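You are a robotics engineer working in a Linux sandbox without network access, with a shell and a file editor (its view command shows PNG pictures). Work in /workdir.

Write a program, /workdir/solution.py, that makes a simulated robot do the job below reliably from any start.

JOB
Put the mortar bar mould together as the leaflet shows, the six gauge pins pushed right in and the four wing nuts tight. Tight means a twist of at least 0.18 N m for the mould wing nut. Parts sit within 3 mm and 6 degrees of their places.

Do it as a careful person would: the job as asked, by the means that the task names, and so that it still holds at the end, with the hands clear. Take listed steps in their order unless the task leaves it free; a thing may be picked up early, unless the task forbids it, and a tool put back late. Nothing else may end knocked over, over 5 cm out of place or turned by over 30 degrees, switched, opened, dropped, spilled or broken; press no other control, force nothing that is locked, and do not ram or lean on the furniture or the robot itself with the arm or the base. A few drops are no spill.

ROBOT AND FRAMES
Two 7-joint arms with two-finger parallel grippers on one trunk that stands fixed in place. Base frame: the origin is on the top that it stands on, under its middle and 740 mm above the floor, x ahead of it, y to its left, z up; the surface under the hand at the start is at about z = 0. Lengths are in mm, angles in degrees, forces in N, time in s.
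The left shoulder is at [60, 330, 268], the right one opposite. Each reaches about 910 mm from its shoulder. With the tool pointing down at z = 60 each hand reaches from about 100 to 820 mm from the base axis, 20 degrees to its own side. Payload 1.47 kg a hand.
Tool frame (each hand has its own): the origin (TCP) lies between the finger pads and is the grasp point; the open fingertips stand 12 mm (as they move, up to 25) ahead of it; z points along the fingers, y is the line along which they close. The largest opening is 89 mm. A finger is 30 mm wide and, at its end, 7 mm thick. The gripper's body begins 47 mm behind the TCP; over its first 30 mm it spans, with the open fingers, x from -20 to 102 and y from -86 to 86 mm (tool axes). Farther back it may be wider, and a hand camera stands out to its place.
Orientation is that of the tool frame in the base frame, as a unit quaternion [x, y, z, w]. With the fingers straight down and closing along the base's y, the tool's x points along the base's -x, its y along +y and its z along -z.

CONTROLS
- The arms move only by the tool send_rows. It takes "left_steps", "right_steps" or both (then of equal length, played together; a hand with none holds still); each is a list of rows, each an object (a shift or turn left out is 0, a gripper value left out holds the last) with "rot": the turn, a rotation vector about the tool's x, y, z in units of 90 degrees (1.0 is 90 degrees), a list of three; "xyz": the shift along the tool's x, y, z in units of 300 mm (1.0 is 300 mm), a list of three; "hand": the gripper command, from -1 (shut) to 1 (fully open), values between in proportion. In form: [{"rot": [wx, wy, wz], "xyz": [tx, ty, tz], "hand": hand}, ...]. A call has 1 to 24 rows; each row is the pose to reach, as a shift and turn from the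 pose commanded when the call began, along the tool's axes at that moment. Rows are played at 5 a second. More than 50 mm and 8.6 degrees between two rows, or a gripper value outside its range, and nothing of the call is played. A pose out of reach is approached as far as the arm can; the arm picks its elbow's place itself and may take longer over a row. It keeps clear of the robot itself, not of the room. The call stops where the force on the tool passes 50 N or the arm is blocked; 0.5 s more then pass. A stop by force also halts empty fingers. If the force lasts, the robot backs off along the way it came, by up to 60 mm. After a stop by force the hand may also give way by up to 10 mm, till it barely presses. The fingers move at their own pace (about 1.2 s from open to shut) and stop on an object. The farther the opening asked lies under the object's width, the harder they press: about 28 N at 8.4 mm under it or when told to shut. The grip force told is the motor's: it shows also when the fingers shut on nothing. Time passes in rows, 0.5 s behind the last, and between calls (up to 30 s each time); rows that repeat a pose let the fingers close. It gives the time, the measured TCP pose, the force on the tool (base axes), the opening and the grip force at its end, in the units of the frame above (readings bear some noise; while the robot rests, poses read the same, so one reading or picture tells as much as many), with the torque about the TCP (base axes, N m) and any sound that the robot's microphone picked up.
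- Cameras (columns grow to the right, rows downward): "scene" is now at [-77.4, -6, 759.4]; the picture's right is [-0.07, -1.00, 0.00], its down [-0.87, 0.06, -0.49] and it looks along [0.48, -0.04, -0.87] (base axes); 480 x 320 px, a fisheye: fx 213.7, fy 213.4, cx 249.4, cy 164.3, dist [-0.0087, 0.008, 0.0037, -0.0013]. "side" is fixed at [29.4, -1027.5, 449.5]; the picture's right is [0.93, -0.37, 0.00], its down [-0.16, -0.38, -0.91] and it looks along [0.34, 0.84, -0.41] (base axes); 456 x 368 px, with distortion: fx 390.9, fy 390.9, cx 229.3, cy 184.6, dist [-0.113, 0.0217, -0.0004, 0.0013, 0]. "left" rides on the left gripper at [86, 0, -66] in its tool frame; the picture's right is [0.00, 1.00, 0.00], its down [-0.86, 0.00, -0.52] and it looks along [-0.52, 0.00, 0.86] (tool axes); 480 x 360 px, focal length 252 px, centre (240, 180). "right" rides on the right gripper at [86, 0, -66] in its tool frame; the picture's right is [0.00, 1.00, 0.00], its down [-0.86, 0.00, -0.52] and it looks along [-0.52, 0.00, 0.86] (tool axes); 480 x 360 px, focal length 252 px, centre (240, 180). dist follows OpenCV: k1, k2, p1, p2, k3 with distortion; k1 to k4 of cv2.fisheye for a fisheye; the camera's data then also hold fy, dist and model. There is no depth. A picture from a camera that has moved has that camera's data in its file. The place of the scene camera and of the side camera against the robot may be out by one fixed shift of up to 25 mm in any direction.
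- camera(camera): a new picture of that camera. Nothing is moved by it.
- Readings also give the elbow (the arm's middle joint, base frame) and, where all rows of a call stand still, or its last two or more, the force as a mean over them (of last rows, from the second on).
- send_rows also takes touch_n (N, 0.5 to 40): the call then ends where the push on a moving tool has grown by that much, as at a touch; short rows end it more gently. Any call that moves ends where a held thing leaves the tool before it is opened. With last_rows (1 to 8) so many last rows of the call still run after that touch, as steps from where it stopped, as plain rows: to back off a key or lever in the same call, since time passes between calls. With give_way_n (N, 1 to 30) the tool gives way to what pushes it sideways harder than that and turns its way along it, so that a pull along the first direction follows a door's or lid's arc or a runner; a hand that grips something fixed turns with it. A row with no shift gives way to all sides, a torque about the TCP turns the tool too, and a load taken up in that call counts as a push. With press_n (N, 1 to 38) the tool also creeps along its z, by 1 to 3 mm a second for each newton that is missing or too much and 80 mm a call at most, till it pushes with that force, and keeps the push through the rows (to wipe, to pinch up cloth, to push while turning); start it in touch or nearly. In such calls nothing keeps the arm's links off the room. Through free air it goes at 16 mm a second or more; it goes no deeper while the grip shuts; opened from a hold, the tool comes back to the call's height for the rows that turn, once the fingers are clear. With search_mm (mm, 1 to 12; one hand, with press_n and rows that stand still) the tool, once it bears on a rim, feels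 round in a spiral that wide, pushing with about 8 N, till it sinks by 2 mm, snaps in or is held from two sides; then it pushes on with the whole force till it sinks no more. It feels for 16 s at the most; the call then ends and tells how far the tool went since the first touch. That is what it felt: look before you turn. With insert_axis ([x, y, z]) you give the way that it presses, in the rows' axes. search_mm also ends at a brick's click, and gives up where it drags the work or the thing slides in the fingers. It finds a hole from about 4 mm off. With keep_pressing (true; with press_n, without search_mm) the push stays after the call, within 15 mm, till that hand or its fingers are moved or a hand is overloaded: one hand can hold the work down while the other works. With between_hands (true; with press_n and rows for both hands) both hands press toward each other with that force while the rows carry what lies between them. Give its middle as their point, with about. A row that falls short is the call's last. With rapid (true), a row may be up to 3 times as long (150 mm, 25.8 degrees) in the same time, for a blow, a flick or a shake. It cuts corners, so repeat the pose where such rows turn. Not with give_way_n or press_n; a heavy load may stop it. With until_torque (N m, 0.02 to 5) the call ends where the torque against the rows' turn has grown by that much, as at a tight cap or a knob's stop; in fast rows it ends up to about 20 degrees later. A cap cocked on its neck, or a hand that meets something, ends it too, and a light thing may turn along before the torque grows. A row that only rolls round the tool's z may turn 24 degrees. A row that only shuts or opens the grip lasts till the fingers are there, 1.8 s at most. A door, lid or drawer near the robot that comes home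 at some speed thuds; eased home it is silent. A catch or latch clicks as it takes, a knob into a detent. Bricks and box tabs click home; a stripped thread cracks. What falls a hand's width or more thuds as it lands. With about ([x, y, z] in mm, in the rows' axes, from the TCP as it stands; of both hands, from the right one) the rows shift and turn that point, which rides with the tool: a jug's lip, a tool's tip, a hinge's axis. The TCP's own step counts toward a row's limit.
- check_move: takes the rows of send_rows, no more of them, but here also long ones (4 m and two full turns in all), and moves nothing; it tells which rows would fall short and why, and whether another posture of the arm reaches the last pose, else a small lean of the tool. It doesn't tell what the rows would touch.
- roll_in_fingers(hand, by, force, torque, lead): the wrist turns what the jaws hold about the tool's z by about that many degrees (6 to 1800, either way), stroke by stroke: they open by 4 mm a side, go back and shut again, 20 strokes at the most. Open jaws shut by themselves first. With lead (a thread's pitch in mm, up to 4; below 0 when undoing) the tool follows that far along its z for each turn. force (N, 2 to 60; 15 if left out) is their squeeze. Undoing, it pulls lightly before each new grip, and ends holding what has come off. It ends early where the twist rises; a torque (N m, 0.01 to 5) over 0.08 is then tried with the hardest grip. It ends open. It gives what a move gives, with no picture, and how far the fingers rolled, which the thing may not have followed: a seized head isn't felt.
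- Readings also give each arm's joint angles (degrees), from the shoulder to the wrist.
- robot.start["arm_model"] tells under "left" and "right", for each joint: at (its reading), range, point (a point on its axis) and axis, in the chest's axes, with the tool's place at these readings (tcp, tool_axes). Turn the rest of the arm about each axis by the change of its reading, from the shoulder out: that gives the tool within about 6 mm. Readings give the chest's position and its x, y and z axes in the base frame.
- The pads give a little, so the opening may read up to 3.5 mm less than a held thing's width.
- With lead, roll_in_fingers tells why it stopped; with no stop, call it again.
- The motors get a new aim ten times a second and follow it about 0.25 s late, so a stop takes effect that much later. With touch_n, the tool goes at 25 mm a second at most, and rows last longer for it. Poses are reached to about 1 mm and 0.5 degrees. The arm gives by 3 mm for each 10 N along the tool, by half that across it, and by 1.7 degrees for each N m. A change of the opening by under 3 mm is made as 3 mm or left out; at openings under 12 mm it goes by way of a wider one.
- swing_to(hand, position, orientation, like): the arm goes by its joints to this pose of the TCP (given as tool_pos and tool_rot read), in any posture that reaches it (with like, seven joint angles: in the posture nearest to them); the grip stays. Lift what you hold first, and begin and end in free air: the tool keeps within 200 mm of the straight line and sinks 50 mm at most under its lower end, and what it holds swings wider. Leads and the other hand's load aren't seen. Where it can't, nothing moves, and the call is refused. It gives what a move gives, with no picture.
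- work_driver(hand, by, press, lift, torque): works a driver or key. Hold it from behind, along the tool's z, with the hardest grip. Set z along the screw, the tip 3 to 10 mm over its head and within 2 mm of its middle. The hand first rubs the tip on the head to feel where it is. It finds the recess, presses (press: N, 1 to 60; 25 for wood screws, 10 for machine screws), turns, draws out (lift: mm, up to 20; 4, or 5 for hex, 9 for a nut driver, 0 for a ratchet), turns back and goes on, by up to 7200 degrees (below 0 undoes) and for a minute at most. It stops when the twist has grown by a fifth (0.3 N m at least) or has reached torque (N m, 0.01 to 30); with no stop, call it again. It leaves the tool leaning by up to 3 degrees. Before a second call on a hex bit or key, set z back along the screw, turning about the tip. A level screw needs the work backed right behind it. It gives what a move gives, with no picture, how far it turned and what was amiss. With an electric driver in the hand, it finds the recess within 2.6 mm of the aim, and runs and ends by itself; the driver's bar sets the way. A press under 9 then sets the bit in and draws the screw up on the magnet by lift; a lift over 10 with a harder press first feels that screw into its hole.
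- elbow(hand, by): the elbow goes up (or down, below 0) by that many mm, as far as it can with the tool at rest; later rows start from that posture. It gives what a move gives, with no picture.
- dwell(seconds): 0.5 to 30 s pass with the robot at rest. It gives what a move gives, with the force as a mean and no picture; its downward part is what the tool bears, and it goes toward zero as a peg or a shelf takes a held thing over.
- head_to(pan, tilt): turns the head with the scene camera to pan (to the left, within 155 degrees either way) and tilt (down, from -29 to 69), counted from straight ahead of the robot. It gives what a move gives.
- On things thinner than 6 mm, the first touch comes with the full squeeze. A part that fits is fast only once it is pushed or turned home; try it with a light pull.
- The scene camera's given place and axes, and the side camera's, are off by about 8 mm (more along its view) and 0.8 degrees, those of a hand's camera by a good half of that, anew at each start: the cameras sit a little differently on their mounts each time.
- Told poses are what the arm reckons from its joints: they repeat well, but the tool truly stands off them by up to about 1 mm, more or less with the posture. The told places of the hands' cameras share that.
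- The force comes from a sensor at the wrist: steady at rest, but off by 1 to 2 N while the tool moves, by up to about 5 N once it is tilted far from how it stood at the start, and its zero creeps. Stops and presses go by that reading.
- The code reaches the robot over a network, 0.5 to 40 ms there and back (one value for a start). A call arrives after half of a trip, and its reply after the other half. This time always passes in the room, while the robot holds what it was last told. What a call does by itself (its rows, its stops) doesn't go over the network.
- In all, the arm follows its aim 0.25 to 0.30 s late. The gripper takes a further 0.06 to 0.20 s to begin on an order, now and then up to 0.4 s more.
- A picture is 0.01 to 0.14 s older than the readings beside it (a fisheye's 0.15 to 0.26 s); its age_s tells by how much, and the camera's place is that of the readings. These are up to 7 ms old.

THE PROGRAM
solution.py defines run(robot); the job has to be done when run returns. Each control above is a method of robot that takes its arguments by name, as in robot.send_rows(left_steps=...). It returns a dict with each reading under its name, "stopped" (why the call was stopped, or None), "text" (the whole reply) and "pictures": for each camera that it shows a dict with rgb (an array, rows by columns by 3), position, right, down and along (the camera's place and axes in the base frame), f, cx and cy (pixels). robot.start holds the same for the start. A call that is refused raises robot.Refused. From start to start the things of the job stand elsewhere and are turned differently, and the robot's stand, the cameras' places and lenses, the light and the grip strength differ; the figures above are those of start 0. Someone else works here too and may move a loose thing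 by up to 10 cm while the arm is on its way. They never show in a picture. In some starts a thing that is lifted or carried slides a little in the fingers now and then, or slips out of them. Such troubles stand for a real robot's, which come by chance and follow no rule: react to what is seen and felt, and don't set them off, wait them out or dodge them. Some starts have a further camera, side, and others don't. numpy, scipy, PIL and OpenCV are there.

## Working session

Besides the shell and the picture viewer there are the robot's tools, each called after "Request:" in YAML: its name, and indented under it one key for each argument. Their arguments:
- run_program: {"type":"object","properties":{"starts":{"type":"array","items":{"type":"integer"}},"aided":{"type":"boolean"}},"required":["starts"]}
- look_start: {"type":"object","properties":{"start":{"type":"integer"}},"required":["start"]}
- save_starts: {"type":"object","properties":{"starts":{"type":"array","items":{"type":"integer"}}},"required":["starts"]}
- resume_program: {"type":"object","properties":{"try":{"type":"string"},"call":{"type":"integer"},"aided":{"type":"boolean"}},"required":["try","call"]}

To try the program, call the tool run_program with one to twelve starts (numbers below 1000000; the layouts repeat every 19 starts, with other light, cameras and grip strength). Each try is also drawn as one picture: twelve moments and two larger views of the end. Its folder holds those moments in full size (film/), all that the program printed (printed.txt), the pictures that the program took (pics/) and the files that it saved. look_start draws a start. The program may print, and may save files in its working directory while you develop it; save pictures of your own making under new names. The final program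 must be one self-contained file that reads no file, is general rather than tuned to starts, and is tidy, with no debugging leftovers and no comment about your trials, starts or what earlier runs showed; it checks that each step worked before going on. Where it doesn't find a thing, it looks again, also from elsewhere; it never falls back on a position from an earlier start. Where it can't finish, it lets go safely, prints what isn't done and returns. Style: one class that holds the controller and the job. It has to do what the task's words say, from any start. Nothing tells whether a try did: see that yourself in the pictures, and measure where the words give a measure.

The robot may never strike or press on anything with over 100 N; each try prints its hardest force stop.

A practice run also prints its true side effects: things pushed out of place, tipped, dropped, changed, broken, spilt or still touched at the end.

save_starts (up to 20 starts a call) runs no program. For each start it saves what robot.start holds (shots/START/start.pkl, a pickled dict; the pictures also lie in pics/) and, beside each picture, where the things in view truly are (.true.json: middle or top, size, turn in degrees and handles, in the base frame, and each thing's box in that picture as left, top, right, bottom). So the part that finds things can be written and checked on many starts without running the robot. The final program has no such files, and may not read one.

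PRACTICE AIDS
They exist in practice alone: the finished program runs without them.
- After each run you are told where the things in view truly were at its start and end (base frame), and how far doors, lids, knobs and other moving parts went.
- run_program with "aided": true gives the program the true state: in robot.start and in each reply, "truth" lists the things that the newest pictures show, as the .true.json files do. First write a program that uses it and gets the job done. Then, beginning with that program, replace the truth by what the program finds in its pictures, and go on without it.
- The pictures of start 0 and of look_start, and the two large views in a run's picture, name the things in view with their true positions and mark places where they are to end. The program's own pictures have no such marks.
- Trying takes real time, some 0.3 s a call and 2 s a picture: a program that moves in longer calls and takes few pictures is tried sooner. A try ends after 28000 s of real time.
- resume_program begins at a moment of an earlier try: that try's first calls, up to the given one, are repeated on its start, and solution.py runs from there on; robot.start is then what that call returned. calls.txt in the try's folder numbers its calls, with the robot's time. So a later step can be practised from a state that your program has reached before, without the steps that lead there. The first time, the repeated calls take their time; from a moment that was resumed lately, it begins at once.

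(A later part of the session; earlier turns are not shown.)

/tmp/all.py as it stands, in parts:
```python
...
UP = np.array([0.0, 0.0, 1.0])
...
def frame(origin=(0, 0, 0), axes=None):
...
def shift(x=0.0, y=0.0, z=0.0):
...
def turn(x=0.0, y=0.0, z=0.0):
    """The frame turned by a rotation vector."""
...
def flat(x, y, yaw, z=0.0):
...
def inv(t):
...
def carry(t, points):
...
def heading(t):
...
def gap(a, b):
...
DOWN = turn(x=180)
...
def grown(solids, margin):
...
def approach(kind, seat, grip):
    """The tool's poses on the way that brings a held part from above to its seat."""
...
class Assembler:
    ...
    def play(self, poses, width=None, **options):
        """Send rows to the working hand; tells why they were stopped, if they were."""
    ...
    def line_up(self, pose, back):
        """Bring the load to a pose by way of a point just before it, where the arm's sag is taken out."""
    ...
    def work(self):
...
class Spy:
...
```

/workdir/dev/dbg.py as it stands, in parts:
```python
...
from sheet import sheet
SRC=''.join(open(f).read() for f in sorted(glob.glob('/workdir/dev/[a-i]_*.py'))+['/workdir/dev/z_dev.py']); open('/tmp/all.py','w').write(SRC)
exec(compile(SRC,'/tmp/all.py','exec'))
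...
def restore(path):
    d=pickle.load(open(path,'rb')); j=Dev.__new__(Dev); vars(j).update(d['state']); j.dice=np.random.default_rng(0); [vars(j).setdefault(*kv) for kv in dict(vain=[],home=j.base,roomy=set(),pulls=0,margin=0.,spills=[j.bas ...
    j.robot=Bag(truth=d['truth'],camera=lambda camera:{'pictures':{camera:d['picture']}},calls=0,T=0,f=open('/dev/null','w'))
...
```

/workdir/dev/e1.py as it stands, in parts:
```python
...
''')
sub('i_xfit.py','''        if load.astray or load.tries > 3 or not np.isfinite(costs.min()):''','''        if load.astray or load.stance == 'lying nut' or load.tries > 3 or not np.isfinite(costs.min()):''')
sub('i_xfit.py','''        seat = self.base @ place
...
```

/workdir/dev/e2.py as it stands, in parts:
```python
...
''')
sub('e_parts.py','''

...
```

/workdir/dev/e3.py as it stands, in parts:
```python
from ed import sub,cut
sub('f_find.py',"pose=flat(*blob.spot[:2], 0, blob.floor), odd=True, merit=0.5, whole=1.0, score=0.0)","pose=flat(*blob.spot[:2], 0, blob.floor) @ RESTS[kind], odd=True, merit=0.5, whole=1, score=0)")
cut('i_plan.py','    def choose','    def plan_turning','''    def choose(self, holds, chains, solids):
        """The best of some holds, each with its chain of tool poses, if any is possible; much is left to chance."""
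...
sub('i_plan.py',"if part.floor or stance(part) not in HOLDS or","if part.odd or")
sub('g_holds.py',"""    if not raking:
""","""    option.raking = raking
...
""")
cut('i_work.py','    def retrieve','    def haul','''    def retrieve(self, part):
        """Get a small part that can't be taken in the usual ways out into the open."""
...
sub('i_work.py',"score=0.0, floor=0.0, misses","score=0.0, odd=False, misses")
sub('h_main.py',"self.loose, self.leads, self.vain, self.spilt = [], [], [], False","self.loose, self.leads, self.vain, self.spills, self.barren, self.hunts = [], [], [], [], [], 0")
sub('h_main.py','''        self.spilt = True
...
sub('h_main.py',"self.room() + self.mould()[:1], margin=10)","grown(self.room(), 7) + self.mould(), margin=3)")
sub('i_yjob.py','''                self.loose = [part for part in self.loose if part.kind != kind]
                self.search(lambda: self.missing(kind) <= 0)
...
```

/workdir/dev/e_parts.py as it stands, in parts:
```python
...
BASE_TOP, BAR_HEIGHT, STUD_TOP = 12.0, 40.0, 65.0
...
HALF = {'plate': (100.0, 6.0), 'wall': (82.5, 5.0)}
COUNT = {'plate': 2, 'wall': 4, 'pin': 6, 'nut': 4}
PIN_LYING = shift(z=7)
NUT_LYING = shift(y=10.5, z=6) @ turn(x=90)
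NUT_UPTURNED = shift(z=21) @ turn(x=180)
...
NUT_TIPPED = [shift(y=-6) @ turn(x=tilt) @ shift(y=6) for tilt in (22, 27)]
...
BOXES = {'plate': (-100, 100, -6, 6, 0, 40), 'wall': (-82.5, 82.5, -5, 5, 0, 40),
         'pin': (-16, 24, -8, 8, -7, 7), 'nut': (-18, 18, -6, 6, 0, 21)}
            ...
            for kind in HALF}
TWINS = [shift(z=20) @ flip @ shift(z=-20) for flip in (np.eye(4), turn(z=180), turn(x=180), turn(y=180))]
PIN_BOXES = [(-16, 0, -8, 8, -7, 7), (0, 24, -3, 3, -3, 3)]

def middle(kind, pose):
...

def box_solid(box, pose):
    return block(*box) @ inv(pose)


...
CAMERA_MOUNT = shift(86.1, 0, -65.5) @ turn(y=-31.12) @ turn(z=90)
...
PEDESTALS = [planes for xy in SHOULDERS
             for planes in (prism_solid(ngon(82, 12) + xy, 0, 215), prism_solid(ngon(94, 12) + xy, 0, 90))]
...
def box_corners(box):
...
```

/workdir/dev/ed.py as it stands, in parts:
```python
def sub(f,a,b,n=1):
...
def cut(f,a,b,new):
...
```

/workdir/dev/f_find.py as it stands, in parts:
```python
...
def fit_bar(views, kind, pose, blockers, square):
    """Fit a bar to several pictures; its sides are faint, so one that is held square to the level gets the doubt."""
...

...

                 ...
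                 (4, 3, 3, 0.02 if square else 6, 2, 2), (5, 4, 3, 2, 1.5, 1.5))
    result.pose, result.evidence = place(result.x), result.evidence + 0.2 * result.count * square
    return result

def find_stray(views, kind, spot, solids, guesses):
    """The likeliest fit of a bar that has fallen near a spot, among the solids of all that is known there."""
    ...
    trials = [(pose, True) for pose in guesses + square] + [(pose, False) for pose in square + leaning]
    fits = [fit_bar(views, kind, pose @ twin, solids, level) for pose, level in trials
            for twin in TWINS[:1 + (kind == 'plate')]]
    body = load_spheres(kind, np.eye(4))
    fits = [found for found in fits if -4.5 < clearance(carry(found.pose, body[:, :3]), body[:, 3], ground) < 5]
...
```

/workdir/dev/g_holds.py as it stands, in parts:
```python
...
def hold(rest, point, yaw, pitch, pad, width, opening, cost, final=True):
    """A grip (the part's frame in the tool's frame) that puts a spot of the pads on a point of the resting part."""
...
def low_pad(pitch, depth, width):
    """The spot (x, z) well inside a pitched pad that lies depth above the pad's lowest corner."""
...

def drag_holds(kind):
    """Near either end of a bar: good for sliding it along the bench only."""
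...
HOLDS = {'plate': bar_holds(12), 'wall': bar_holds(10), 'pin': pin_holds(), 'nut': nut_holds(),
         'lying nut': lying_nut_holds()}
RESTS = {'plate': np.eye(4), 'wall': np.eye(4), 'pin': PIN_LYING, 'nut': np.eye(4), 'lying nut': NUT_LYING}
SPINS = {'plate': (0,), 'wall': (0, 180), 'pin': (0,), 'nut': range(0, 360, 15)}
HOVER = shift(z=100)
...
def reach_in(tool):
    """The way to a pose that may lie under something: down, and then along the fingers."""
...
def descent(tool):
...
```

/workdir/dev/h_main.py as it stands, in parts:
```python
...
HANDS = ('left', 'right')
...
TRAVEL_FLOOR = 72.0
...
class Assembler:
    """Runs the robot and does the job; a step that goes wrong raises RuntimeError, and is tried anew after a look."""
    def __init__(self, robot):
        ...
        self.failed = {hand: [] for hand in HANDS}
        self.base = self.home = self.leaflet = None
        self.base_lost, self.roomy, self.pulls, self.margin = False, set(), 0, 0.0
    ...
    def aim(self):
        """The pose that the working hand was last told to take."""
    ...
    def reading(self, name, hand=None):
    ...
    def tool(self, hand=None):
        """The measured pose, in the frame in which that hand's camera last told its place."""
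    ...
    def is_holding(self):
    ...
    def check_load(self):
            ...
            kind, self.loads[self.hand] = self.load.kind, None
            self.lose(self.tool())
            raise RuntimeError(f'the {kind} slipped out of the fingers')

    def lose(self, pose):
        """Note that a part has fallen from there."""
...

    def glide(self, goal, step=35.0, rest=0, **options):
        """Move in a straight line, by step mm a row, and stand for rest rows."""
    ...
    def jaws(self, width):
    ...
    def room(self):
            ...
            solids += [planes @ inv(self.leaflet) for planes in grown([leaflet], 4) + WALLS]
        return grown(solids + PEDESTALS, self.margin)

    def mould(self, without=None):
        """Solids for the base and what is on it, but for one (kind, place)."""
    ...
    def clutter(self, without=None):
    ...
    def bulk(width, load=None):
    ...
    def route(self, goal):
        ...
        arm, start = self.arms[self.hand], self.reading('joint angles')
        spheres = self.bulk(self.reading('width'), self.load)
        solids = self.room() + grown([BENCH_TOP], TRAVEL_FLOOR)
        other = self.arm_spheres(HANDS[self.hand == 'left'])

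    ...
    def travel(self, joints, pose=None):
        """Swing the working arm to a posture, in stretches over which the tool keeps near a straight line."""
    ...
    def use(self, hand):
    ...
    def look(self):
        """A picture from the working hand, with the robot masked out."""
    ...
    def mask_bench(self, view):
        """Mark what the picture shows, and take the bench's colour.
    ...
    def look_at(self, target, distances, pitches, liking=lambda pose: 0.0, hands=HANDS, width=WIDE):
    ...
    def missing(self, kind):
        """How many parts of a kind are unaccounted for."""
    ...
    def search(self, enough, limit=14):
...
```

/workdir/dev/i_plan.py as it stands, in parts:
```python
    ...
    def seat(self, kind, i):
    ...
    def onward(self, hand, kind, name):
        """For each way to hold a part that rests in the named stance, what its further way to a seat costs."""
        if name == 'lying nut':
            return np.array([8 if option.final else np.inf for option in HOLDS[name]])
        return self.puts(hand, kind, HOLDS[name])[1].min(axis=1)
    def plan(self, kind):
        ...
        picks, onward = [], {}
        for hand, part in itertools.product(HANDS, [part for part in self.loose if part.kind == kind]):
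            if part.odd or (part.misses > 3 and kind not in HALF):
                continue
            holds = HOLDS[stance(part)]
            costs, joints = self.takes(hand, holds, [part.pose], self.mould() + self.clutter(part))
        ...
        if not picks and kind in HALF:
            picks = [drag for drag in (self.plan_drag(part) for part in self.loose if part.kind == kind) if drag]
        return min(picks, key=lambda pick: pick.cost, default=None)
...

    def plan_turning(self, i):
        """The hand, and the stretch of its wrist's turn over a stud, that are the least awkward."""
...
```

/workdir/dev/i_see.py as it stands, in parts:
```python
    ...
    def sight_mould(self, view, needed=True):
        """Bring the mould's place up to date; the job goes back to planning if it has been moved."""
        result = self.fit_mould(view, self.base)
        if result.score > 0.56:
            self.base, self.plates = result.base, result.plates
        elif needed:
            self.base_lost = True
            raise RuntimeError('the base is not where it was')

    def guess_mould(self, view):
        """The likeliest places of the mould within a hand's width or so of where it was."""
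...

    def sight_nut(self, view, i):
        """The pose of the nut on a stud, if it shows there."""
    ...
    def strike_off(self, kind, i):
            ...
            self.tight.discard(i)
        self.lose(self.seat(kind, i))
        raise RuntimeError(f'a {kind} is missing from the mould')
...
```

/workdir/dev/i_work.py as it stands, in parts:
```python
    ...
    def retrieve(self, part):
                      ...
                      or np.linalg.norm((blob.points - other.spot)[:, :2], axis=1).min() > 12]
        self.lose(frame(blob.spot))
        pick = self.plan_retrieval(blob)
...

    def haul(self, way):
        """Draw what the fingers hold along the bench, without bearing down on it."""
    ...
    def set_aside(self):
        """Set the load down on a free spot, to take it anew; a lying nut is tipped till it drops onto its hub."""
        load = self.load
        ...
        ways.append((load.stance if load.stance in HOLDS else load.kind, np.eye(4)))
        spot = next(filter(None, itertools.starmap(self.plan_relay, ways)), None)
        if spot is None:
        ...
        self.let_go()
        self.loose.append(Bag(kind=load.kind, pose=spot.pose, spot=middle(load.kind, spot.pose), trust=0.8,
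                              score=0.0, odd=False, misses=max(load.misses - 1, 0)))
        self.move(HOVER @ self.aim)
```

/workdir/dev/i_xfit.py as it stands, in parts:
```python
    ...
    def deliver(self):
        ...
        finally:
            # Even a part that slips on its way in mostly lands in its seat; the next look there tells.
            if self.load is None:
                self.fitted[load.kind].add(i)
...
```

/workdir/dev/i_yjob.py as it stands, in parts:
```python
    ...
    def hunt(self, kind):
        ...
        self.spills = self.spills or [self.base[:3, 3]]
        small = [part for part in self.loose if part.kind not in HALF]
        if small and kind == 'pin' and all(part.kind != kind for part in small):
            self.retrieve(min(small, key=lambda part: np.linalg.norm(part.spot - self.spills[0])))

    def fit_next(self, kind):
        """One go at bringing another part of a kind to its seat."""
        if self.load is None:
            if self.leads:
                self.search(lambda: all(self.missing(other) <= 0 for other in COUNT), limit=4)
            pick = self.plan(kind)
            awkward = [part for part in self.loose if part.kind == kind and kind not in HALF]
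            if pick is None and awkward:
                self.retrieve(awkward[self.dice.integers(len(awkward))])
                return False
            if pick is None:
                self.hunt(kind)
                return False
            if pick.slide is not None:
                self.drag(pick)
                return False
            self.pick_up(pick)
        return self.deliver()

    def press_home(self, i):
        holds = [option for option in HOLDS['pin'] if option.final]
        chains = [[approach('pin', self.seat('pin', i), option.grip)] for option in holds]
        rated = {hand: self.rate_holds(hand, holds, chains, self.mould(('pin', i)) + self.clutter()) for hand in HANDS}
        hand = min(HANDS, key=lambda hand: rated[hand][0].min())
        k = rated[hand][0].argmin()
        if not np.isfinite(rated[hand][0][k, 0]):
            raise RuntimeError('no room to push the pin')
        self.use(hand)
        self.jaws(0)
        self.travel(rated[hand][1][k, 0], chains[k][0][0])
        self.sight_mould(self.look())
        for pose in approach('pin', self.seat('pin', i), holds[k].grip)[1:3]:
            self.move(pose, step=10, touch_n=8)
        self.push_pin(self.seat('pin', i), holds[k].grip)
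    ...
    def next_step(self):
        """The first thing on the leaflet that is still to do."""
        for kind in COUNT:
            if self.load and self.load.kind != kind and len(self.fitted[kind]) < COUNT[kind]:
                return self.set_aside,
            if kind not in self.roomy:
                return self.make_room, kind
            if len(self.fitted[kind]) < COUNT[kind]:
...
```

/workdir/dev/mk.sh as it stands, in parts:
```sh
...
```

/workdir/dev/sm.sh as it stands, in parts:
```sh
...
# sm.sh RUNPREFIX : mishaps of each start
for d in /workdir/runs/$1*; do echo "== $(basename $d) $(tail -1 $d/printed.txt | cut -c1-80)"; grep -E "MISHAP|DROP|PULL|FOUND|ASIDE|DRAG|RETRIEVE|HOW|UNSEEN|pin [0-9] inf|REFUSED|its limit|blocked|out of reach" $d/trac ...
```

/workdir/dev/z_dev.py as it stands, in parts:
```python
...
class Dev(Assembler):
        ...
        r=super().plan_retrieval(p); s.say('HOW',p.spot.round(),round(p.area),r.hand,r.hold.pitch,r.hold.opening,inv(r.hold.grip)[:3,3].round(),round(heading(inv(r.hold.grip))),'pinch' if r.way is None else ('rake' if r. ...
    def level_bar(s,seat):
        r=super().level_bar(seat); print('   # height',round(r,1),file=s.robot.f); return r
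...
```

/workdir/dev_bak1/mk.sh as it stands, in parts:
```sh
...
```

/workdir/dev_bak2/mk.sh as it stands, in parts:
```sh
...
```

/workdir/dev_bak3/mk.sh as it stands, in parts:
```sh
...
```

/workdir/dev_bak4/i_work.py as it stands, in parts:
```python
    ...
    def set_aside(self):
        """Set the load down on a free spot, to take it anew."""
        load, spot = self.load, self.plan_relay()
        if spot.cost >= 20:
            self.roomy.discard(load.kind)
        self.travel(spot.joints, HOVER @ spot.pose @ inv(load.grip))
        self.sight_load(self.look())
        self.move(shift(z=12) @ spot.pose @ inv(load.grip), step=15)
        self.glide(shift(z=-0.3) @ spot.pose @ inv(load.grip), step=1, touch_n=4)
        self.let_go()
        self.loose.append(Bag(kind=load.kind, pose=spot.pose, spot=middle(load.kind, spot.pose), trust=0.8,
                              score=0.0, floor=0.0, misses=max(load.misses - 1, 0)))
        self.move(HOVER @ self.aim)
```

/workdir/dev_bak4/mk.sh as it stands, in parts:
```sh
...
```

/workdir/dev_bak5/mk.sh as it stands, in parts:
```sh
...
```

```bash
cd /workdir/dev; cat > /tmp/e.py <<'EOF'
from ed import sub,cut
sub('f_find.py',"result.evidence + 0.2 * result.count * square","result.evidence + 30 * len(views) * square")
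sub('f_find.py',"""    fits = [fit_bar(views, kind, pose @ twin, solids, level) for pose, level in trials
            for twin in TWINS[:1 + (kind == 'plate')]]
""","""    fits = [fit_bar(views, kind, pose @ turn(z=spin), solids, level) for pose, level in trials
            for spin in (0, 180)[:1 + (kind == 'plate')]]
""")
sub('e_parts.py',"""TWINS = [shift(z=20) @ flip @ shift(z=-20) for flip in (np.eye(4), turn(z=180), turn(x=180), turn(y=180))]
""","")
sub('e_parts.py',"PIN_LYING = shift(z=7)\n","""FLIPS = [np.eye(4), shift(z=BAR_HEIGHT) @ turn(y=180)]
PIN_LYING = shift(z=7)
""")
sub('e_parts.py',"def box_solid(box, pose):","""def is_at(kind, pose, place, tolerance):
    corners = box_corners(BOXES[kind])
    return np.linalg.norm(carry(pose, corners) - carry(place, corners), axis=1).max() < tolerance


def loose_part(kind, pose, misses=0):
    return Bag(kind=kind, pose=pose, spot=middle(kind, pose), trust=0.8, score=0.0, odd=False, misses=misses)


def stray_bar(kind, spot, pose=None, awkward=False):
    \"\"\"A bar that has to be looked at from all sides, with the room that it may take up.\"\"\"
    box, place = ((-140, 140, -140, 140, 0, 110), shift(*spot[:2])) if pose is None else (BOXES[kind], pose)
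    top = carry(place, box_corners(box))[:, 2].max()
    return Bag(kind=kind, spot=np.append(spot[:2], 30.0 if pose is None else top / 2), awkward=awkward, looks=0,
               guesses=[] if pose is None else [pose], solid=box_solid(box, place), top=top)


def box_solid(box, pose):""")
sub('g_holds.py',"def drag_holds(kind):",'''def stray_holds(kind):
    """By the faces or else by the edges, near the middle: they only serve to set a fallen bar upright."""
    half, holds = HALF[kind][1], []
    for x, pitch, side in itertools.product((0, 12, -12, 24, -24, 38, -38), (0, 15, -15, 30, -30, 45), (1, -1)):
        cost = abs(x) / 3 + abs(pitch) / 15
        holds += [hold(np.eye(4), (x, 0, 26 + rise), 90 - 90 * side, pitch, (0, 13), 2 * half, opening,
                       cost + rise / 2 + extra, False) for rise in (0, 10) for opening, extra in ((34, 0), (22, 3))]
        holds += [hold(turn(x=90 * side) @ shift(z=-20), (x, 0, 0), 0, pitch, low_pad(pitch, half - rise, BAR_HEIGHT),
                       BAR_HEIGHT, opening, cost + 10 + rise / 3 + extra + abs(pitch) / 15, False)
                  for rise in (-5, 1.5, 3.5) for opening, extra in ((58, 0), (49, 3))]
    return holds


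def drag_holds(kind):''')
sub('g_holds.py',"SPINS = {","""HOLDS.update({f'upended {kind}': HOLDS[kind] for kind in HALF})
RESTS.update({f'upended {kind}': shift(z=HALF[kind][0]) @ turn(y=90) @ shift(z=-20) for kind in HALF})
SPINS = {""")
sub('h_main.py',"self.base = self.home = self.leaflet = None","self.base = self.home = self.leaflet = self.stray = None")
sub('h_main.py',"            self.lose(self.tool())\n            raise","            self.lose(kind, self.tool())\n            raise")
cut('h_main.py',"    def lose(self, pose):","    def glide(",'''    def lose(self, kind, pose):
        """Note that a part has fallen from there."""
        self.leads.append(pose[:3, 3] * (1, 1, 0))
        self.spills, self.barren = self.leads[-1:], []
        if kind in HALF:
            self.stray = stray_bar(kind, pose[:3, 3])

''')
sub('h_main.py',"        return grown(solids + PEDESTALS, self.margin)","        return grown(solids + PEDESTALS + ([self.stray.solid] if self.stray else []), self.margin)")
sub('i_plan.py',"        if name == 'lying nut':\n","        if name != kind:\n")
sub('i_plan.py',"""        for hand, part in itertools.product(HANDS, [part for part in self.loose if part.kind == kind]):
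            if part.odd or (part.misses > 3 and kind not in HALF):
                continue
""","""        parts = [part for part in self.loose if part.kind == kind and not part.odd and part.misses < 4]
        for hand, part in itertools.product(HANDS, parts):
""")
sub('i_plan.py',"picks = [drag for drag in (self.plan_drag(part) for part in self.loose if part.kind == kind) if drag]","picks = [drag for drag in map(self.plan_drag, parts) if drag]")
sub('i_plan.py',"    def plan_turning(self, i):",'''    def plan_rescue(self, kind, pose):
        """A way to take a bar as it lies, with the one of its two like poses that the hold is meant for."""
        holds = [Bag(**vars(option), pose=pose @ flip) for option in stray_holds(kind) for flip in FLIPS]
        holds = [option for option in holds if (option.pose @ inv(option.grip))[2, 2] < 0.1]
        chains = [reach_in(tool) + descent(tool)[1::-1] for tool in (option.pose @ inv(option.grip) for option in holds)]
        pick = self.choose(holds, chains, self.mould() + self.clutter())
        if pick is None:
            raise RuntimeError(f'the fallen {kind} cannot be got at')
        return pick

    def plan_turning(self, i):''')
sub('i_see.py','''        """Bring the mould's place up to date; the job goes back to planning if it has been moved."""
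        result = self.fit_mould(view, self.base)
        if result.score > 0.56:
            self.base, self.plates = result.base, result.plates
        elif needed:
            self.base_lost = True
            raise RuntimeError('the base is not where it was')
''','''        """Bring the mould's place up to date; the job goes back to planning if it has been moved."""
        result = self.fit_mould(view, self.base)
        if result.score > 0.56:
            self.base, self.plates = result.base, result.plates
        elif needed:
            self.base_lost = True
            raise RuntimeError('the base is not where it was')
        return result.score > 0.56
''')
sub('i_see.py',"    def sight_nut(self, view, i):",'''    def sight_stray(self):
        """Look at the stray bar from three sides, and tell its pose."""
        stray, views, sure = self.stray, [], np.linalg.norm(self.stray.spot - self.base[:3, 3]) > 200
        spot = stray.spot + (*self.dice.normal(size=2) * 40 * stray.looks, 0)

        def liking(pose):
            apart = [gap(pose @ CAMERA_MOUNT, view.camera) for view in views]
            return self.dice.uniform(0, 1) + sum(5 * max(0.0, 1 - distance / 260) for distance in apart)

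        for last in (False, False, True):
            views.append(self.look_at(spot, (280, 340), (22, 36, 50), liking))
            sure |= self.sight_mould(views[-1], needed=last and not sure)
            self.mask_bench(views[-1])
        guesses = stray.guesses + [self.seat(stray.kind, i) for i in self.vacant(stray.kind)]
        found = find_stray(views, stray.kind, spot, self.mould(('plate', None)) + self.clutter(), guesses)
        if found is None or found.score < 0.58 or found.count < 200:
            self.stray, stray.looks = stray if stray.looks < 2 else None, stray.looks + 1
            raise RuntimeError(f'the {stray.kind} is not to be seen where it should lie')
        return max((found.pose @ flip for flip in FLIPS), key=lambda pose: pose[2, 2])

    def sight_nut(self, view, i):''')
sub('i_see.py',"self.lose(self.seat(kind, i))","self.lose(kind, self.seat(kind, i))")
sub('i_work.py',"self.lose(frame(blob.spot))","self.lose(part.kind, frame(blob.spot))")
sub('i_work.py',"    def haul(self, way):",'''    def rescue(self):
        """See how the stray bar lies, and take it up unless it is in a seat or stands well on the bench."""
        kind, awkward, pose = self.stray.kind, self.stray.awkward, self.sight_stray()
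        seats = [i for i in self.vacant(kind) for spin in SPINS[kind]
                 if is_at(kind, pose @ turn(z=spin), self.seat(kind, i), 3.5)]
        upright, self.stray = flat(pose[0, 3], pose[1, 3], heading(pose)), None
        if seats:
            self.fitted[kind].add(seats[0])
        elif is_at(kind, pose, upright, 4) and not awkward:
            self.loose.append(loose_part(kind, upright))
        else:
            self.stray = stray_bar(kind, middle(kind, pose), pose, True)
            self.free_bar(kind, self.plan_rescue(kind, pose))
        return False

    def free_bar(self, kind, pick):
        """Grip the stray bar, and work it straight up out of where it lies."""
        option = pick.hold
        above, near, *_, goal = reach_in(option.pose @ inv(option.grip))
        self.use(pick.hand)
        self.jaws(option.opening)
        self.travel(pick.joints, above)
        self.move(near, step=10, touch_n=8)
        if self.glide(goal, step=2.5, touch_n=4):
            if gap(self.tool(), goal) > 5:
                raise RuntimeError(f'something is in the way of the {kind}')
            self.move(self.aim @ shift(z=-2), rest=1)
        if abs(self.jaws(0) - option.width) > 3.5 or not self.is_holding():
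            self.jaws(option.opening)
            raise RuntimeError(f'the {kind} was not caught')
        self.note_load(loose_part(kind, option.pose), option)
        self.stray, self.load.astray = None, True
        for _ in range(5):
            if self.wiggle(shift(*self.aim[:3, 3]) @ DOWN, -11, 0.8, touch_n=25):
                raise RuntimeError(f'the {kind} is stuck')
        self.move(shift(z=45) @ self.aim, step=15)
        self.sight_load(self.look(), fresh=True)

    def haul(self, way):''')
cut('i_work.py','''        """Set the load down on a free spot, to take it anew;''','''        spot = next(filter(None''','''        """Set the load down on a free spot, to take it anew.

        A lying nut is tipped till it drops onto its hub; a bar that is held by its edges is stood on end.
        """
        load = self.load
        ways = [('nut', lean) for lean in NUT_TIPPED if load.stance == 'lying nut' and load.final and not load.astray]
        if load.stance == 'odd' and load.kind == 'pin':
            # It may stand on its head, and then has to fall over.
            ways.append(('pin', inv(load.grip) @ shift(z=-8) @ turn(y=40 if load.pitch <= 0 else -40) @ load.grip))
        ways.append((load.stance if load.stance in HOLDS else load.kind, np.eye(4)))
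        if load.width == BAR_HEIGHT:
            ways = [(f'upended {load.kind}', flip) for flip in FLIPS]
''')
sub('i_work.py','''        self.loose.append(Bag(kind=load.kind, pose=spot.pose, spot=middle(load.kind, spot.pose), trust=0.8,
                              score=0.0, odd=False, misses=max(load.misses - 1, 0)))
        self.move(HOVER @ self.aim)''','''        if load.width == BAR_HEIGHT:
            self.stray = stray_bar(load.kind, middle(load.kind, spot.pose), spot.pose, True)
            self.recover()
        else:
            self.loose.append(loose_part(load.kind, spot.pose, max(load.misses - 1, 0)))
            self.move(HOVER @ self.aim)''')
sub('i_xfit.py','''            # Even a part that slips on its way in mostly lands in its seat; the next look there tells.
            if self.load is None:''','''            # Even a small part that slips on its way in mostly lands in its seat; the next look there tells.
            if self.load is None and self.stray is None:''')
sub('i_yjob.py',"""            spheres = self.bulk(self.reading('width'), self.load)
            rise = TRAVEL_FLOOR + 15 -""","""            spheres = self.bulk(self.reading('width'), self.load)
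            floor = max(TRAVEL_FLOOR, self.stray.top if self.stray else 0)
            rise = floor + 15 -""")
sub('i_yjob.py',"self.lose(self.tool())","self.lose(self.load.kind, self.tool())")
cut('i_yjob.py',"        small = [part for part in self.loose if part.kind not in HALF]","    def press_home(",'''        small = [part for part in self.loose if part.kind not in HALF]
        if any(part.kind == kind for part in self.loose):
            return
        if kind in HALF:
            spots = self.spills + [self.base[:3, 3]] + [tool[:3, 3] for tool in self.vain[-2:]]
            self.stray = stray_bar(kind, spots[-self.hunts % len(spots)] + self.dice.normal(size=3) * 12 * self.hunts)
        elif kind == 'pin' and small:
            self.retrieve(min(small, key=lambda part: np.linalg.norm(part.spot - self.spills[0])))

    def coax(self, kind):
        """Go after a part that can't be picked up in the usual ways, or isn't known to be anywhere."""
        awkward = [part for part in self.loose if part.kind == kind]
        if not awkward:
            self.hunt(kind)
        elif kind in HALF:
            part = awkward[self.dice.integers(len(awkward))]
            self.loose = [other for other in self.loose if other is not part]
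            self.stray = stray_bar(kind, part.spot, part.pose, True)
        else:
            self.retrieve(awkward[self.dice.integers(len(awkward))])

    def fit_next(self, kind):
        """One go at bringing another part of a kind to its seat."""
        if self.load is None:
            if self.leads:
                self.search(lambda: all(self.missing(other) <= 0 for other in COUNT), limit=4)
            pick = self.plan(kind)
            if pick is None:
                self.coax(kind)
                return False
            if pick.slide is not None:
                self.drag(pick)
                return False
            self.pick_up(pick)
        return self.deliver()

''')
sub('i_yjob.py','''        """The first thing on the leaflet that is still to do."""
''','''        """The first thing on the leaflet that is still to do."""
        if self.stray:
            return self.rescue,
''')
sub('i_yjob.py',"            if kind not in self.roomy:\n","            if kind not in self.roomy and self.load is None:\n")
for f in('z_dev.py','dbg.py'): sub(f,"dict(vain=[],","dict(stray=None,vain=[],")
sub('z_dev.py',"    def level_bar(s,seat):","""    def sight_stray(s):
        k=s.stray.kind; p=super().sight_stray(); s.say('STRAY',k,carry(inv(s.base),middle(k,p)).round(),'up',p[2,:3].round(2),s.err(k,p)); return p
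    def plan_rescue(s,k,p):
        r=super().plan_rescue(k,p); o=r.hold; s.say('HOW',r.hand,'edges' if o.width==40 else 'faces',o.pitch,o.opening,carry(inv(o.grip),(o.pad[0],0,o.pad[1])).round(),round(r.cost,1)); return r
    def level_bar(s,seat):""")
sub('sm.sh',"MISHAP|DROP|","MISHAP|STRAY|DROP|")
EOF
PYTHONPATH=. python3 /tmp/e.py
cat > t41.py <<'EOF'
from t39 import *
sel=list(map(int,sys.argv[1:]))
for k,c in enumerate(cases()):
    if sel and k not in sel: continue
    V=[]
    for n in range(c.n,c.n+3):
        j,v,d=restore(f'/workdir/runs/{c.run}/v{n:03d}.pkl'); j.mask_bench(v); V.append(v)
    Assembler.sight_mould(j,v,False)
    T=time.time()
    f=find_stray(V,c.kind,c.spot,j.mould(('plate',None))+j.clutter(),[j.seat(c.kind,i) for i in j.vacant(c.kind)])
    pose=max((f.pose@F for F in FLIPS),key=lambda p:p[2,2])
    j.stray=stray_bar(c.kind,middle(c.kind,pose),pose,True)
    try:
        r=Assembler.plan_rescue(j,c.kind,pose); o=r.hold; out=[r.hand,'edges' if o.width==40 else 'faces',o.pitch,o.opening,carry(inv(o.grip),(o.pad[0],0,o.pad[1])).round(),round(r.cost,1)]
        j.hand=r.hand; j.stray=None; j.note_load(loose_part(c.kind,o.pose),o); j.load.grip=o.grip
        if o.width==40:
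            out+=[(lambda s:s and (round(s.cost,1),s.pose[:2,3].round()))(j.plan_relay('upended '+c.kind,F)) for F in FLIPS]
    except RuntimeError as m: out=[m]
    print(k,c.kind,f'{f.score:.2f}',pose[2,:3].round(2),*out,f'{time.time()-T:.0f}s',flush=True)
EOF
timeout 570 python3 t41.py
```

```text
0 wall 0.97 [0.01 0.   1.  ] right faces 0 34 [ 0. -0. 26.] 1.6 9s
1 wall 0.89 [ 0.01 -0.    1.  ] right faces 0 34 [ 0. -0. 26.] 1.2 10s
2 plate 0.88 [ 0.01 -1.    0.  ] left edges 0 58 [ 0.  0. 20.] 11.6 None (np.float64(9.2), array([221., 153.])) 15s
3 plate 0.87 [ 0. -1.  0.] left edges 0 58 [ 0.  0. 20.] 12.4 None (np.float64(9.2), array([221., 153.])) 15s
4 wall 0.75 [-0.  1.  0.] right edges 0 58 [ 0.  0. 20.] 12.3 None (np.float64(9.3), array([197., 100.])) 13s
5 wall 0.77 [0. 1. 0.] left edges 0 58 [ 0.  0. 20.] 12.1 None (np.float64(9.4), array([185., 173.])) 11s
6 wall 0.85 [-0.27 -0.    0.96] right faces 0 22 [ 0.  0. 26.] 5.0 9s
7 wall 0.84 [-0.25  0.    0.97] right faces 0 34 [ 0. -0. 26.] 1.1 12s
8 wall 0.84 [-0.01  0.    1.  ] left faces -30 34 [ 0.  0. 26.] 2.9 8s
9 wall 0.86 [-0.25  0.97  0.  ] right edges 0 58 [ 0.  0. 20.] 9.4 None (np.float64(8.9), array([180., -80.])) 13s
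10 wall 0.83 [0.01 0.   1.  ] left faces -15 34 [-0. -0. 26.] 2.3 8s
11 wall 0.98 [-0.15 -0.    0.99] right faces 0 34 [ 0.  0. 26.] 1.1 9s
12 wall 0.84 [ 0. -0.  1.] right faces 0 34 [ 0. -0. 26.] 0.6 8s
13 wall 0.75 [-0.31 -0.    0.95] right faces 0 34 [ 0.  0. 26.] 1.8 9s
14 wall 0.69 [-0.29  0.96  0.  ] left edges -15 58 [ 0.  0. 20.] 14.2 None (np.float64(9.5), array([301., 167.])) 13s
15 wall 0.81 [0. 0. 1.] right faces 0 34 [ 0. -0. 26.] 0.8 9s
16 wall 0.76 [-0.3   0.94  0.16] right edges 0 58 [ 0.  0. 20.] 9.7 None (np.float64(10.0), array([ 277., -220.])) 14s
17 wall 0.84 [-0.25 -0.    0.97] right faces 0 34 [ 0.  0. 26.] 1.2 9s
18 wall 0.83 [-0.25  0.97  0.  ] right edges 0 58 [ 0.  0. 20.] 9.1 None (np.float64(9.6), array([203., 140.])) 14s
19 wall 0.89 [-0.25  0.97  0.  ] right edges 0 58 [ 0.  0. 20.] 9.3 None (np.float64(9.6), array([203., 140.])) 15s
20 wall 0.78 [-0.  1.  0.] left edges 0 58 [ 0.  0. 20.] 11.9 None (np.float64(8.9), array([225., 173.])) 12s
21 wall 0.90 [0.27 0.   0.96] right faces 0 34 [ 0.  0. 26.] 0.8 9s
22 wall 0.84 [-0.23  0.01  0.97] right faces 0 34 [ 0. -0. 26.] 1.6 10s
23 wall 0.87 [0.34 0.   0.94] left faces 15 34 [-0. -0. 26.] 1.6 10s
```

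```bash
cd /workdir/dev; cat > rbar.py <<'EOF'
def run(robot):
    R=np.random.default_rng(int(abs(robot.start['left_tool_pos'][0]*1000+robot.start['right_tool_pos'][1]*77)))
    todo={('plate',int(R.integers(2))),('wall',int(R.integers(2))),('wall',2),('wall',3)}
    class Clumsy(Dev):
        def lower_bar(j,seat):
            key=(j.load.kind,len(j.fitted[j.load.kind]))
            if key not in todo: return super().lower_bar(seat)
            todo.discard(key); kind=key[0]; mode=R.choice(['near','above','line','over','in'],p=[.25,.2,.15,.3,.1]); ap=approach(kind,seat,j.load.grip)
            if mode=='line': j.move(shift(*R.normal(0,2,2),2)@ap[1])
            if mode=='in':
                j.line_up(shift(z=(53 if kind=='plate' else 40)+1.5)@seat,5*UP); j.wiggle(seat@DOWN,R.uniform(2,8),1.3,touch_n=9)
            if mode=='over': j.move(shift(*R.normal(0,35,2),10)@ap[0]@turn(z=R.normal(0,20)))
            if mode=='near': j.move(shift(*R.normal(0,60,2),25)@ap[0]@turn(z=R.normal(0,25)))
            j.loads[j.hand]=None; moving=mode in('near','over')
            way=np.append(R.normal(0,9,2),0)*moving; tilt=R.normal(0,2,3)*moving
            j.play([shift(*way*k)@j.aim@turn(*tilt*k) for k in(1,2,3,4)],40)
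            j.say('DROP',kind,mode); j.lose(kind,j.tool()); raise RuntimeError('dropped')
        def next_step(j):
            return None if len(j.fitted['wall'])==4 and not j.stray else super().next_step()
    spy=Spy(robot); j=Clumsy(spy); spy.job=j; j.work(); j.say('end')
EOF
./mk.sh rbar.py
```

```text
(no output)
```

Request:
run_program:
  starts: [69,76,79,80,81,82]
  aided: true

```text
start 69: the program ran to its end; ended at 1424 s after 756 calls; force stops 0; side effects: none; picture: runs/050_start69/film.png
truly, at the start (base frame, mm): mould base middle [322.0, 200.0, 33.0], turned 117.0 degrees; end plate middle [343.0, 422.0, 20.0], turned -138.0 degrees; gauge pin middle [535.0, 326.0, 7.0], turned 48.0 degrees; gauge pin middle [601.0, 430.0, 7.0], turned 127.0 degrees; gauge pin middle [643.0, 341.0, 7.0], turned 126.0 degrees; mould wall middle [494.0, 454.0, 20.0], turned -98.0 degrees; mould wall middle [510.0, 248.0, 20.0], turned 127.0 degrees; end plate middle [180.0, 51.0, 20.0], turned 44.0 degrees; mould wall middle [-61.0, 171.0, 20.0], turned 162.0 degrees; mould wall middle [82.0, -130.0, 20.0], turned 131.0 degrees; mould wing nut middle [526.0, 154.0, 11.0], turned -128.0 degrees; mould wing nut middle [728.0, 197.0, 6.0], turned -157.0 degrees; mould wing nut middle [388.0, 34.0, 6.0], turned -127.0 degrees; mould wing nut middle [333.0, -27.0, 6.0], turned -71.0 degrees; mould leaflet middle [522.0, -70.0, 133.0], turned -137.0 degrees
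truly, at the end (base frame, mm): mould base middle [312.0, 172.0, 33.0], turned 130.0 degrees; end plate middle [367.0, 106.0, 32.0], turned 130.0 degrees; gauge pin middle [535.0, 326.0, 7.0], turned 48.0 degrees; gauge pin middle [601.0, 430.0, 7.0], turned 127.0 degrees; gauge pin middle [643.0, 341.0, 7.0], turned 126.0 degrees; mould wall middle [331.0, 188.0, 32.0], turned -50.0 degrees; mould wall middle [495.0, 197.0, 5.0], turned 127.0 degrees; end plate middle [256.0, 239.0, 32.0], turned -50.0 degrees; gauge pin middle [105.0, 54.0, 7.0], turned 119.0 degrees; gauge pin middle [159.0, -94.0, 7.0], turned 50.0 degrees; gauge pin middle [217.0, -71.0, 7.0], turned 100.0 degrees; mould wall middle [292.0, 157.0, 32.0], turned 130.0 degrees; mould wall middle [255.0, 123.0, 32.0], turned 130.0 degrees; mould wing nut middle [599.0, 170.0, 6.0], turned 176.0 degrees; mould wing nut middle [728.0, 197.0, 6.0], turned -157.0 degrees; mould wing nut middle [388.0, 34.0, 6.0], turned -127.0 degrees
Not done: 6 x pin not fitted, 4 x nut not fitted, pins not checked, 4 x nut not tight

start 76: the program ran to its end; ended at 1129 s after 557 calls; force stops 0; side effects: none; picture: runs/050_start76/film.png
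truly, at the start (base frame, mm): mould base middle [313.0, -81.0, 33.0], turned 82.0 degrees; end plate middle [260.0, 227.0, 20.0], turned -12.0 degrees; gauge pin middle [326.0, 273.0, 7.0], turned -171.0 degrees; gauge pin middle [471.0, 72.0, 7.0], turned -44.0 degrees; gauge pin middle [408.0, 101.0, 7.0], turned -147.0 degrees; mould wall middle [123.0, 64.0, 20.0], turned 114.0 degrees; mould wall middle [579.0, 220.0, 20.0], turned 80.0 degrees; end plate middle [135.0, -508.0, 20.0], turned 166.0 degrees; gauge pin middle [295.0, -392.0, 7.0], turned 110.0 degrees; gauge pin middle [484.0, -285.0, 7.0], turned -114.0 degrees; gauge pin middle [476.0, -349.0, 7.0], turned 177.0 degrees; mould wall middle [325.0, -512.0, 20.0], turned 71.0 degrees; mould wall middle [258.0, -277.0, 20.0], turned -16.0 degrees; mould wing nut middle [478.0, -64.0, 6.0], turned -139.0 degrees; mould wing nut middle [421.0, 162.0, 11.0], turned -93.0 degrees; mould wing nut middle [489.0, -218.0, 6.0], turned 91.0 degrees
truly, at the end (base frame, mm): mould base middle [313.0, -81.0, 33.0], turned 82.0 degrees; end plate middle [300.0, -167.0, 32.0], turned 82.0 degrees; gauge pin middle [326.0, 273.0, 7.0], turned -171.0 degrees; gauge pin middle [471.0, 72.0, 7.0], turned -44.0 degrees; gauge pin middle [408.0, 101.0, 7.0], turned -147.0 degrees; mould wall middle [387.0, -92.0, 32.0], turned 82.0 degrees; mould wall middle [289.0, -77.0, 32.0], turned 82.0 degrees; end plate middle [326.0, 4.0, 32.0], turned -98.0 degrees; gauge pin middle [295.0, -392.0, 7.0], turned 110.0 degrees; gauge pin middle [484.0, -285.0, 7.0], turned -114.0 degrees; gauge pin middle [476.0, -349.0, 7.0], turned 177.0 degrees; mould wall middle [338.0, -86.0, 32.0], turned -98.0 degrees; mould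 wall middle [238.0, -72.0, 32.0], turned 82.0 degrees; mould wing nut middle [478.0, -64.0, 6.0], turned -139.0 degrees; mould wing nut middle [421.0, 162.0, 11.0], turned -93.0 degrees; mould wing nut middle [489.0, -218.0, 6.0], turned 91.0 degrees
Not done: 6 x pin not fitted, 4 x nut not fitted, pins not checked, 4 x nut not tight

start 79: the program ran to its end; ended at 986 s after 477 calls; force stops 0; side effects: none; picture: runs/050_start79/film.png
truly, at the start (base frame, mm): mould base middle [346.0, -4.0, 33.0], turned -8.0 degrees; end plate middle [241.0, 177.0, 20.0], turned 70.0 degrees; gauge pin middle [404.0, 178.0, 7.0], turned 9.0 degrees; gauge pin middle [403.0, 228.0, 7.0], turned -125.0 degrees; gauge pin middle [511.0, 281.0, 7.0], turned -148.0 degrees; mould wall middle [279.0, 355.0, 20.0], turned 88.0 degrees; mould wall middle [465.0, 395.0, 20.0], turned -65.0 degrees; end plate middle [394.0, -178.0, 20.0], turned 82.0 degrees; gauge pin middle [369.0, -239.0, 7.0], turned -170.0 degrees; gauge pin middle [388.0, -324.0, 7.0], turned -147.0 degrees; gauge pin middle [471.0, -235.0, 7.0], turned 95.0 degrees; mould wall middle [227.0, -365.0, 20.0], turned 48.0 degrees; mould wall middle [115.0, -54.0, 20.0], turned 111.0 degrees; mould wing nut middle [512.0, 209.0, 6.0], turned 67.0 degrees; mould wing nut middle [518.0, 150.0, 6.0], turned 104.0 degrees; mould wing nut middle [520.0, 53.0, 6.0], turned 57.0 degrees
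truly, at the end (base frame, mm): mould base middle [346.0, -4.0, 33.0], turned -8.0 degrees; end plate middle [260.0, 8.0, 32.0], turned -8.0 degrees; gauge pin middle [404.0, 178.0, 7.0], turned 9.0 degrees; gauge pin middle [403.0, 228.0, 7.0], turned -125.0 degrees; gauge pin middle [511.0, 281.0, 7.0], turned -148.0 degrees; mould wall middle [350.0, 21.0, 32.0], turned 172.0 degrees; mould wall middle [342.0, -29.0, 32.0], turned -8.0 degrees; end plate middle [432.0, -17.0, 32.0], turned 172.0 degrees; gauge pin middle [369.0, -239.0, 7.0], turned -170.0 degrees; gauge pin middle [388.0, -324.0, 7.0], turned -147.0 degrees; gauge pin middle [471.0, -235.0, 7.0], turned 95.0 degrees; mould wall middle [336.0, -78.0, 32.0], turned -8.0 degrees; mould wall middle [355.0, 70.0, 32.0], turned -8.0 degrees; mould wing nut middle [512.0, 209.0, 6.0], turned 67.0 degrees; mould wing nut middle [518.0, 150.0, 6.0], turned 104.0 degrees; mould wing nut middle [520.0, 53.0, 6.0], turned 57.0 degrees
Not done: 6 x pin not fitted, 4 x nut not fitted, pins not checked, 4 x nut not tight

start 80: the program ran to its end; ended at 712 s after 379 calls; force stops 0; side effects: none; picture: runs/050_start80/film.png
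truly, at the start (base frame, mm): mould base middle [345.0, -61.0, 33.0], turned 107.0 degrees; end plate middle [99.0, 152.0, 20.0], turned -40.0 degrees; gauge pin middle [362.0, 173.0, 7.0], turned -169.0 degrees; gauge pin middle [525.0, 147.0, 7.0], turned -91.0 degrees; gauge pin middle [458.0, 134.0, 7.0], turned -102.0 degrees; mould wall middle [288.0, 230.0, 20.0], turned -95.0 degrees; mould wall middle [509.0, 290.0, 20.0], turned -77.0 degrees; end plate middle [337.0, -223.0, 20.0], turned 87.0 degrees; gauge pin middle [394.0, -310.0, 7.0], turned -22.0 degrees; gauge pin middle [369.0, -362.0, 7.0], turned -123.0 degrees; gauge pin middle [452.0, -380.0, 7.0], turned 128.0 degrees; mould wall middle [215.0, -366.0, 20.0], turned 109.0 degrees; mould wall middle [539.0, -496.0, 20.0], turned -158.0 degrees; mould wing nut middle [412.0, 106.0, 11.0], turned -112.0 degrees; mould wing nut middle [533.0, 86.0, 6.0], turned 162.0 degrees; mould wing nut middle [535.0, -151.0, 6.0], turned -113.0 degrees
truly, at the end (base frame, mm): mould base middle [345.0, -61.0, 33.0], turned 107.0 degrees; end plate middle [320.0, 22.0, 32.0], turned -73.0 degrees; gauge pin middle [362.0, 173.0, 7.0], turned -169.0 degrees; gauge pin middle [525.0, 147.0, 7.0], turned -91.0 degrees; gauge pin middle [458.0, 134.0, 7.0], turned -102.0 degrees; mould wall middle [416.0, -38.0, 32.0], turned -73.0 degrees; mould wall middle [321.0, -68.0, 32.0], turned 107.0 degrees; end plate middle [370.0, -143.0, 32.0], turned 107.0 degrees; gauge pin middle [394.0, -310.0, 7.0], turned -22.0 degrees; gauge pin middle [369.0, -362.0, 7.0], turned -123.0 degrees; gauge pin middle [452.0, -380.0, 7.0], turned 128.0 degrees; mould wall middle [273.0, -82.0, 32.0], turned -73.0 degrees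; mould wall middle [368.0, -52.0, 32.0], turned -73.0 degrees; mould wing nut middle [412.0, 106.0, 11.0], turned -112.0 degrees; mould wing nut middle [533.0, 86.0, 6.0], turned 162.0 degrees; mould wing nut middle [535.0, -151.0, 6.0], turned -113.0 degrees
Not done: 6 x pin not fitted, 4 x nut not fitted, pins not checked, 4 x nut not tight

start 81: the program ran to its end; ended at 1497 s after 806 calls; force stops 0; side effects: none; picture: runs/050_start81/film.png
truly, at the start (base frame, mm): mould base middle [287.0, 239.0, 33.0], turned -161.0 degrees; end plate middle [572.0, 330.0, 20.0], turned 38.0 degrees; gauge pin middle [642.0, 391.0, 7.0], turned -132.0 degrees; gauge pin middle [719.0, 341.0, 7.0], turned 148.0 degrees; gauge pin middle [649.0, 214.0, 7.0], turned -150.0 degrees; mould wall middle [378.0, 489.0, 20.0], turned 140.0 degrees; mould wall middle [522.0, 547.0, 20.0], turned -120.0 degrees; end plate middle [401.0, 101.0, 20.0], turned -54.0 degrees; gauge pin middle [213.0, -57.0, 7.0], turned 39.0 degrees; mould wall middle [120.0, 136.0, 20.0], turned 121.0 degrees; mould wall middle [75.0, -167.0, 20.0], turned 164.0 degrees; mould wing nut middle [455.0, 71.0, 6.0], turned 54.0 degrees; mould wing nut middle [517.0, 205.0, 6.0], turned -70.0 degrees; mould wing nut middle [264.0, -72.0, 6.0], turned 178.0 degrees; mould leaflet middle [547.0, -52.0, 133.0], turned -135.0 degrees
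truly, at the end (base frame, mm): mould base middle [318.0, 255.0, 33.0], turned -175.0 degrees; end plate middle [404.0, 264.0, 32.0], turned -175.0 degrees; gauge pin middle [642.0, 391.0, 7.0], turned -132.0 degrees; gauge pin middle [719.0, 341.0, 7.0], turned 148.0 degrees; gauge pin middle [649.0, 214.0, 7.0], turned -150.0 degrees; mould wall middle [354.0, 397.0, 5.0], turned -172.0 degrees; mould wall middle [320.0, 231.0, 32.0], turned 5.0 degrees; end plate middle [232.0, 248.0, 32.0], turned 5.0 degrees; gauge pin middle [213.0, -57.0, 7.0], turned 39.0 degrees; gauge pin middle [309.0, -181.0, 7.0], turned 81.0 degrees; mould wall middle [324.0, 181.0, 32.0], turned -175.0 degrees; mould wall middle [75.0, -167.0, 20.0], turned 164.0 degrees; mould wing nut middle [455.0, 71.0, 6.0], turned 54.0 degrees; mould wing nut middle [517.0, 205.0, 6.0], turned -70.0 degrees; mould wing nut middle [264.0, -72.0, 6.0], turned 178.0 degrees
Giving up: advance did not succeed
Not done: 2 x wall not fitted, 6 x pin not fitted, 4 x nut not fitted, pins not checked, 4 x nut not tight

start 82: the program ran to its end; ended at 994 s after 479 calls; force stops 0; side effects: none; picture: runs/050_start82/film.png
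truly, at the start (base frame, mm): mould base middle [379.0, 201.0, 33.0], turned -88.0 degrees; end plate middle [221.0, 426.0, 20.0], turned -154.0 degrees; gauge pin middle [353.0, 462.0, 7.0], turned -67.0 degrees; gauge pin middle [408.0, 363.0, 7.0], turned -75.0 degrees; gauge pin middle [426.0, 542.0, 7.0], turned -87.0 degrees; mould wall middle [554.0, 548.0, 20.0], turned -101.0 degrees; mould wall middle [306.0, 624.0, 20.0], turned 83.0 degrees; end plate middle [145.0, -38.0, 20.0], turned -131.0 degrees; gauge pin middle [293.0, -34.0, 7.0], turned 104.0 degrees; gauge pin middle [405.0, 57.0, 7.0], turned 84.0 degrees; gauge pin middle [482.0, 5.0, 7.0], turned 104.0 degrees; mould wall middle [169.0, 73.0, 20.0], turned -9.0 degrees; mould wall middle [211.0, 201.0, 20.0], turned 112.0 degrees; mould wing nut middle [464.0, 389.0, 11.0], turned -54.0 degrees; mould wing nut middle [545.0, 365.0, 11.0], turned -56.0 degrees; mould wing nut middle [522.0, 175.0, 11.0], turned -97.0 degrees
truly, at the end (base frame, mm): mould base middle [379.0, 201.0, 33.0], turned -88.0 degrees; end plate middle [383.0, 115.0, 32.0], turned 92.0 degrees; gauge pin middle [353.0, 462.0, 7.0], turned -67.0 degrees; gauge pin middle [408.0, 363.0, 7.0], turned -75.0 degrees; gauge pin middle [426.0, 542.0, 7.0], turned -87.0 degrees; mould wall middle [455.0, 204.0, 32.0], turned 92.0 degrees; mould wall middle [405.0, 202.0, 32.0], turned -88.0 degrees; end plate middle [376.0, 288.0, 32.0], turned -88.0 degrees; gauge pin middle [293.0, -34.0, 7.0], turned 104.0 degrees; gauge pin middle [405.0, 57.0, 7.0], turned 84.0 degrees; gauge pin middle [482.0, 5.0, 7.0], turned 104.0 degrees; mould wall middle [355.0, 200.0, 32.0], turned 92.0 degrees; mould wall middle [305.0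, 199.0, 32.0], turned -88.0 degrees; mould wing nut middle [464.0, 389.0, 11.0], turned -54.0 degrees; mould wing nut middle [545.0, 365.0, 11.0], turned -56.0 degrees; mould wing nut middle [522.0, 175.0, 11.0], turned -97.0 degrees
Not done: 6 x pin not fitted, 4 x nut not fitted, pins not checked, 4 x nut not tight
```

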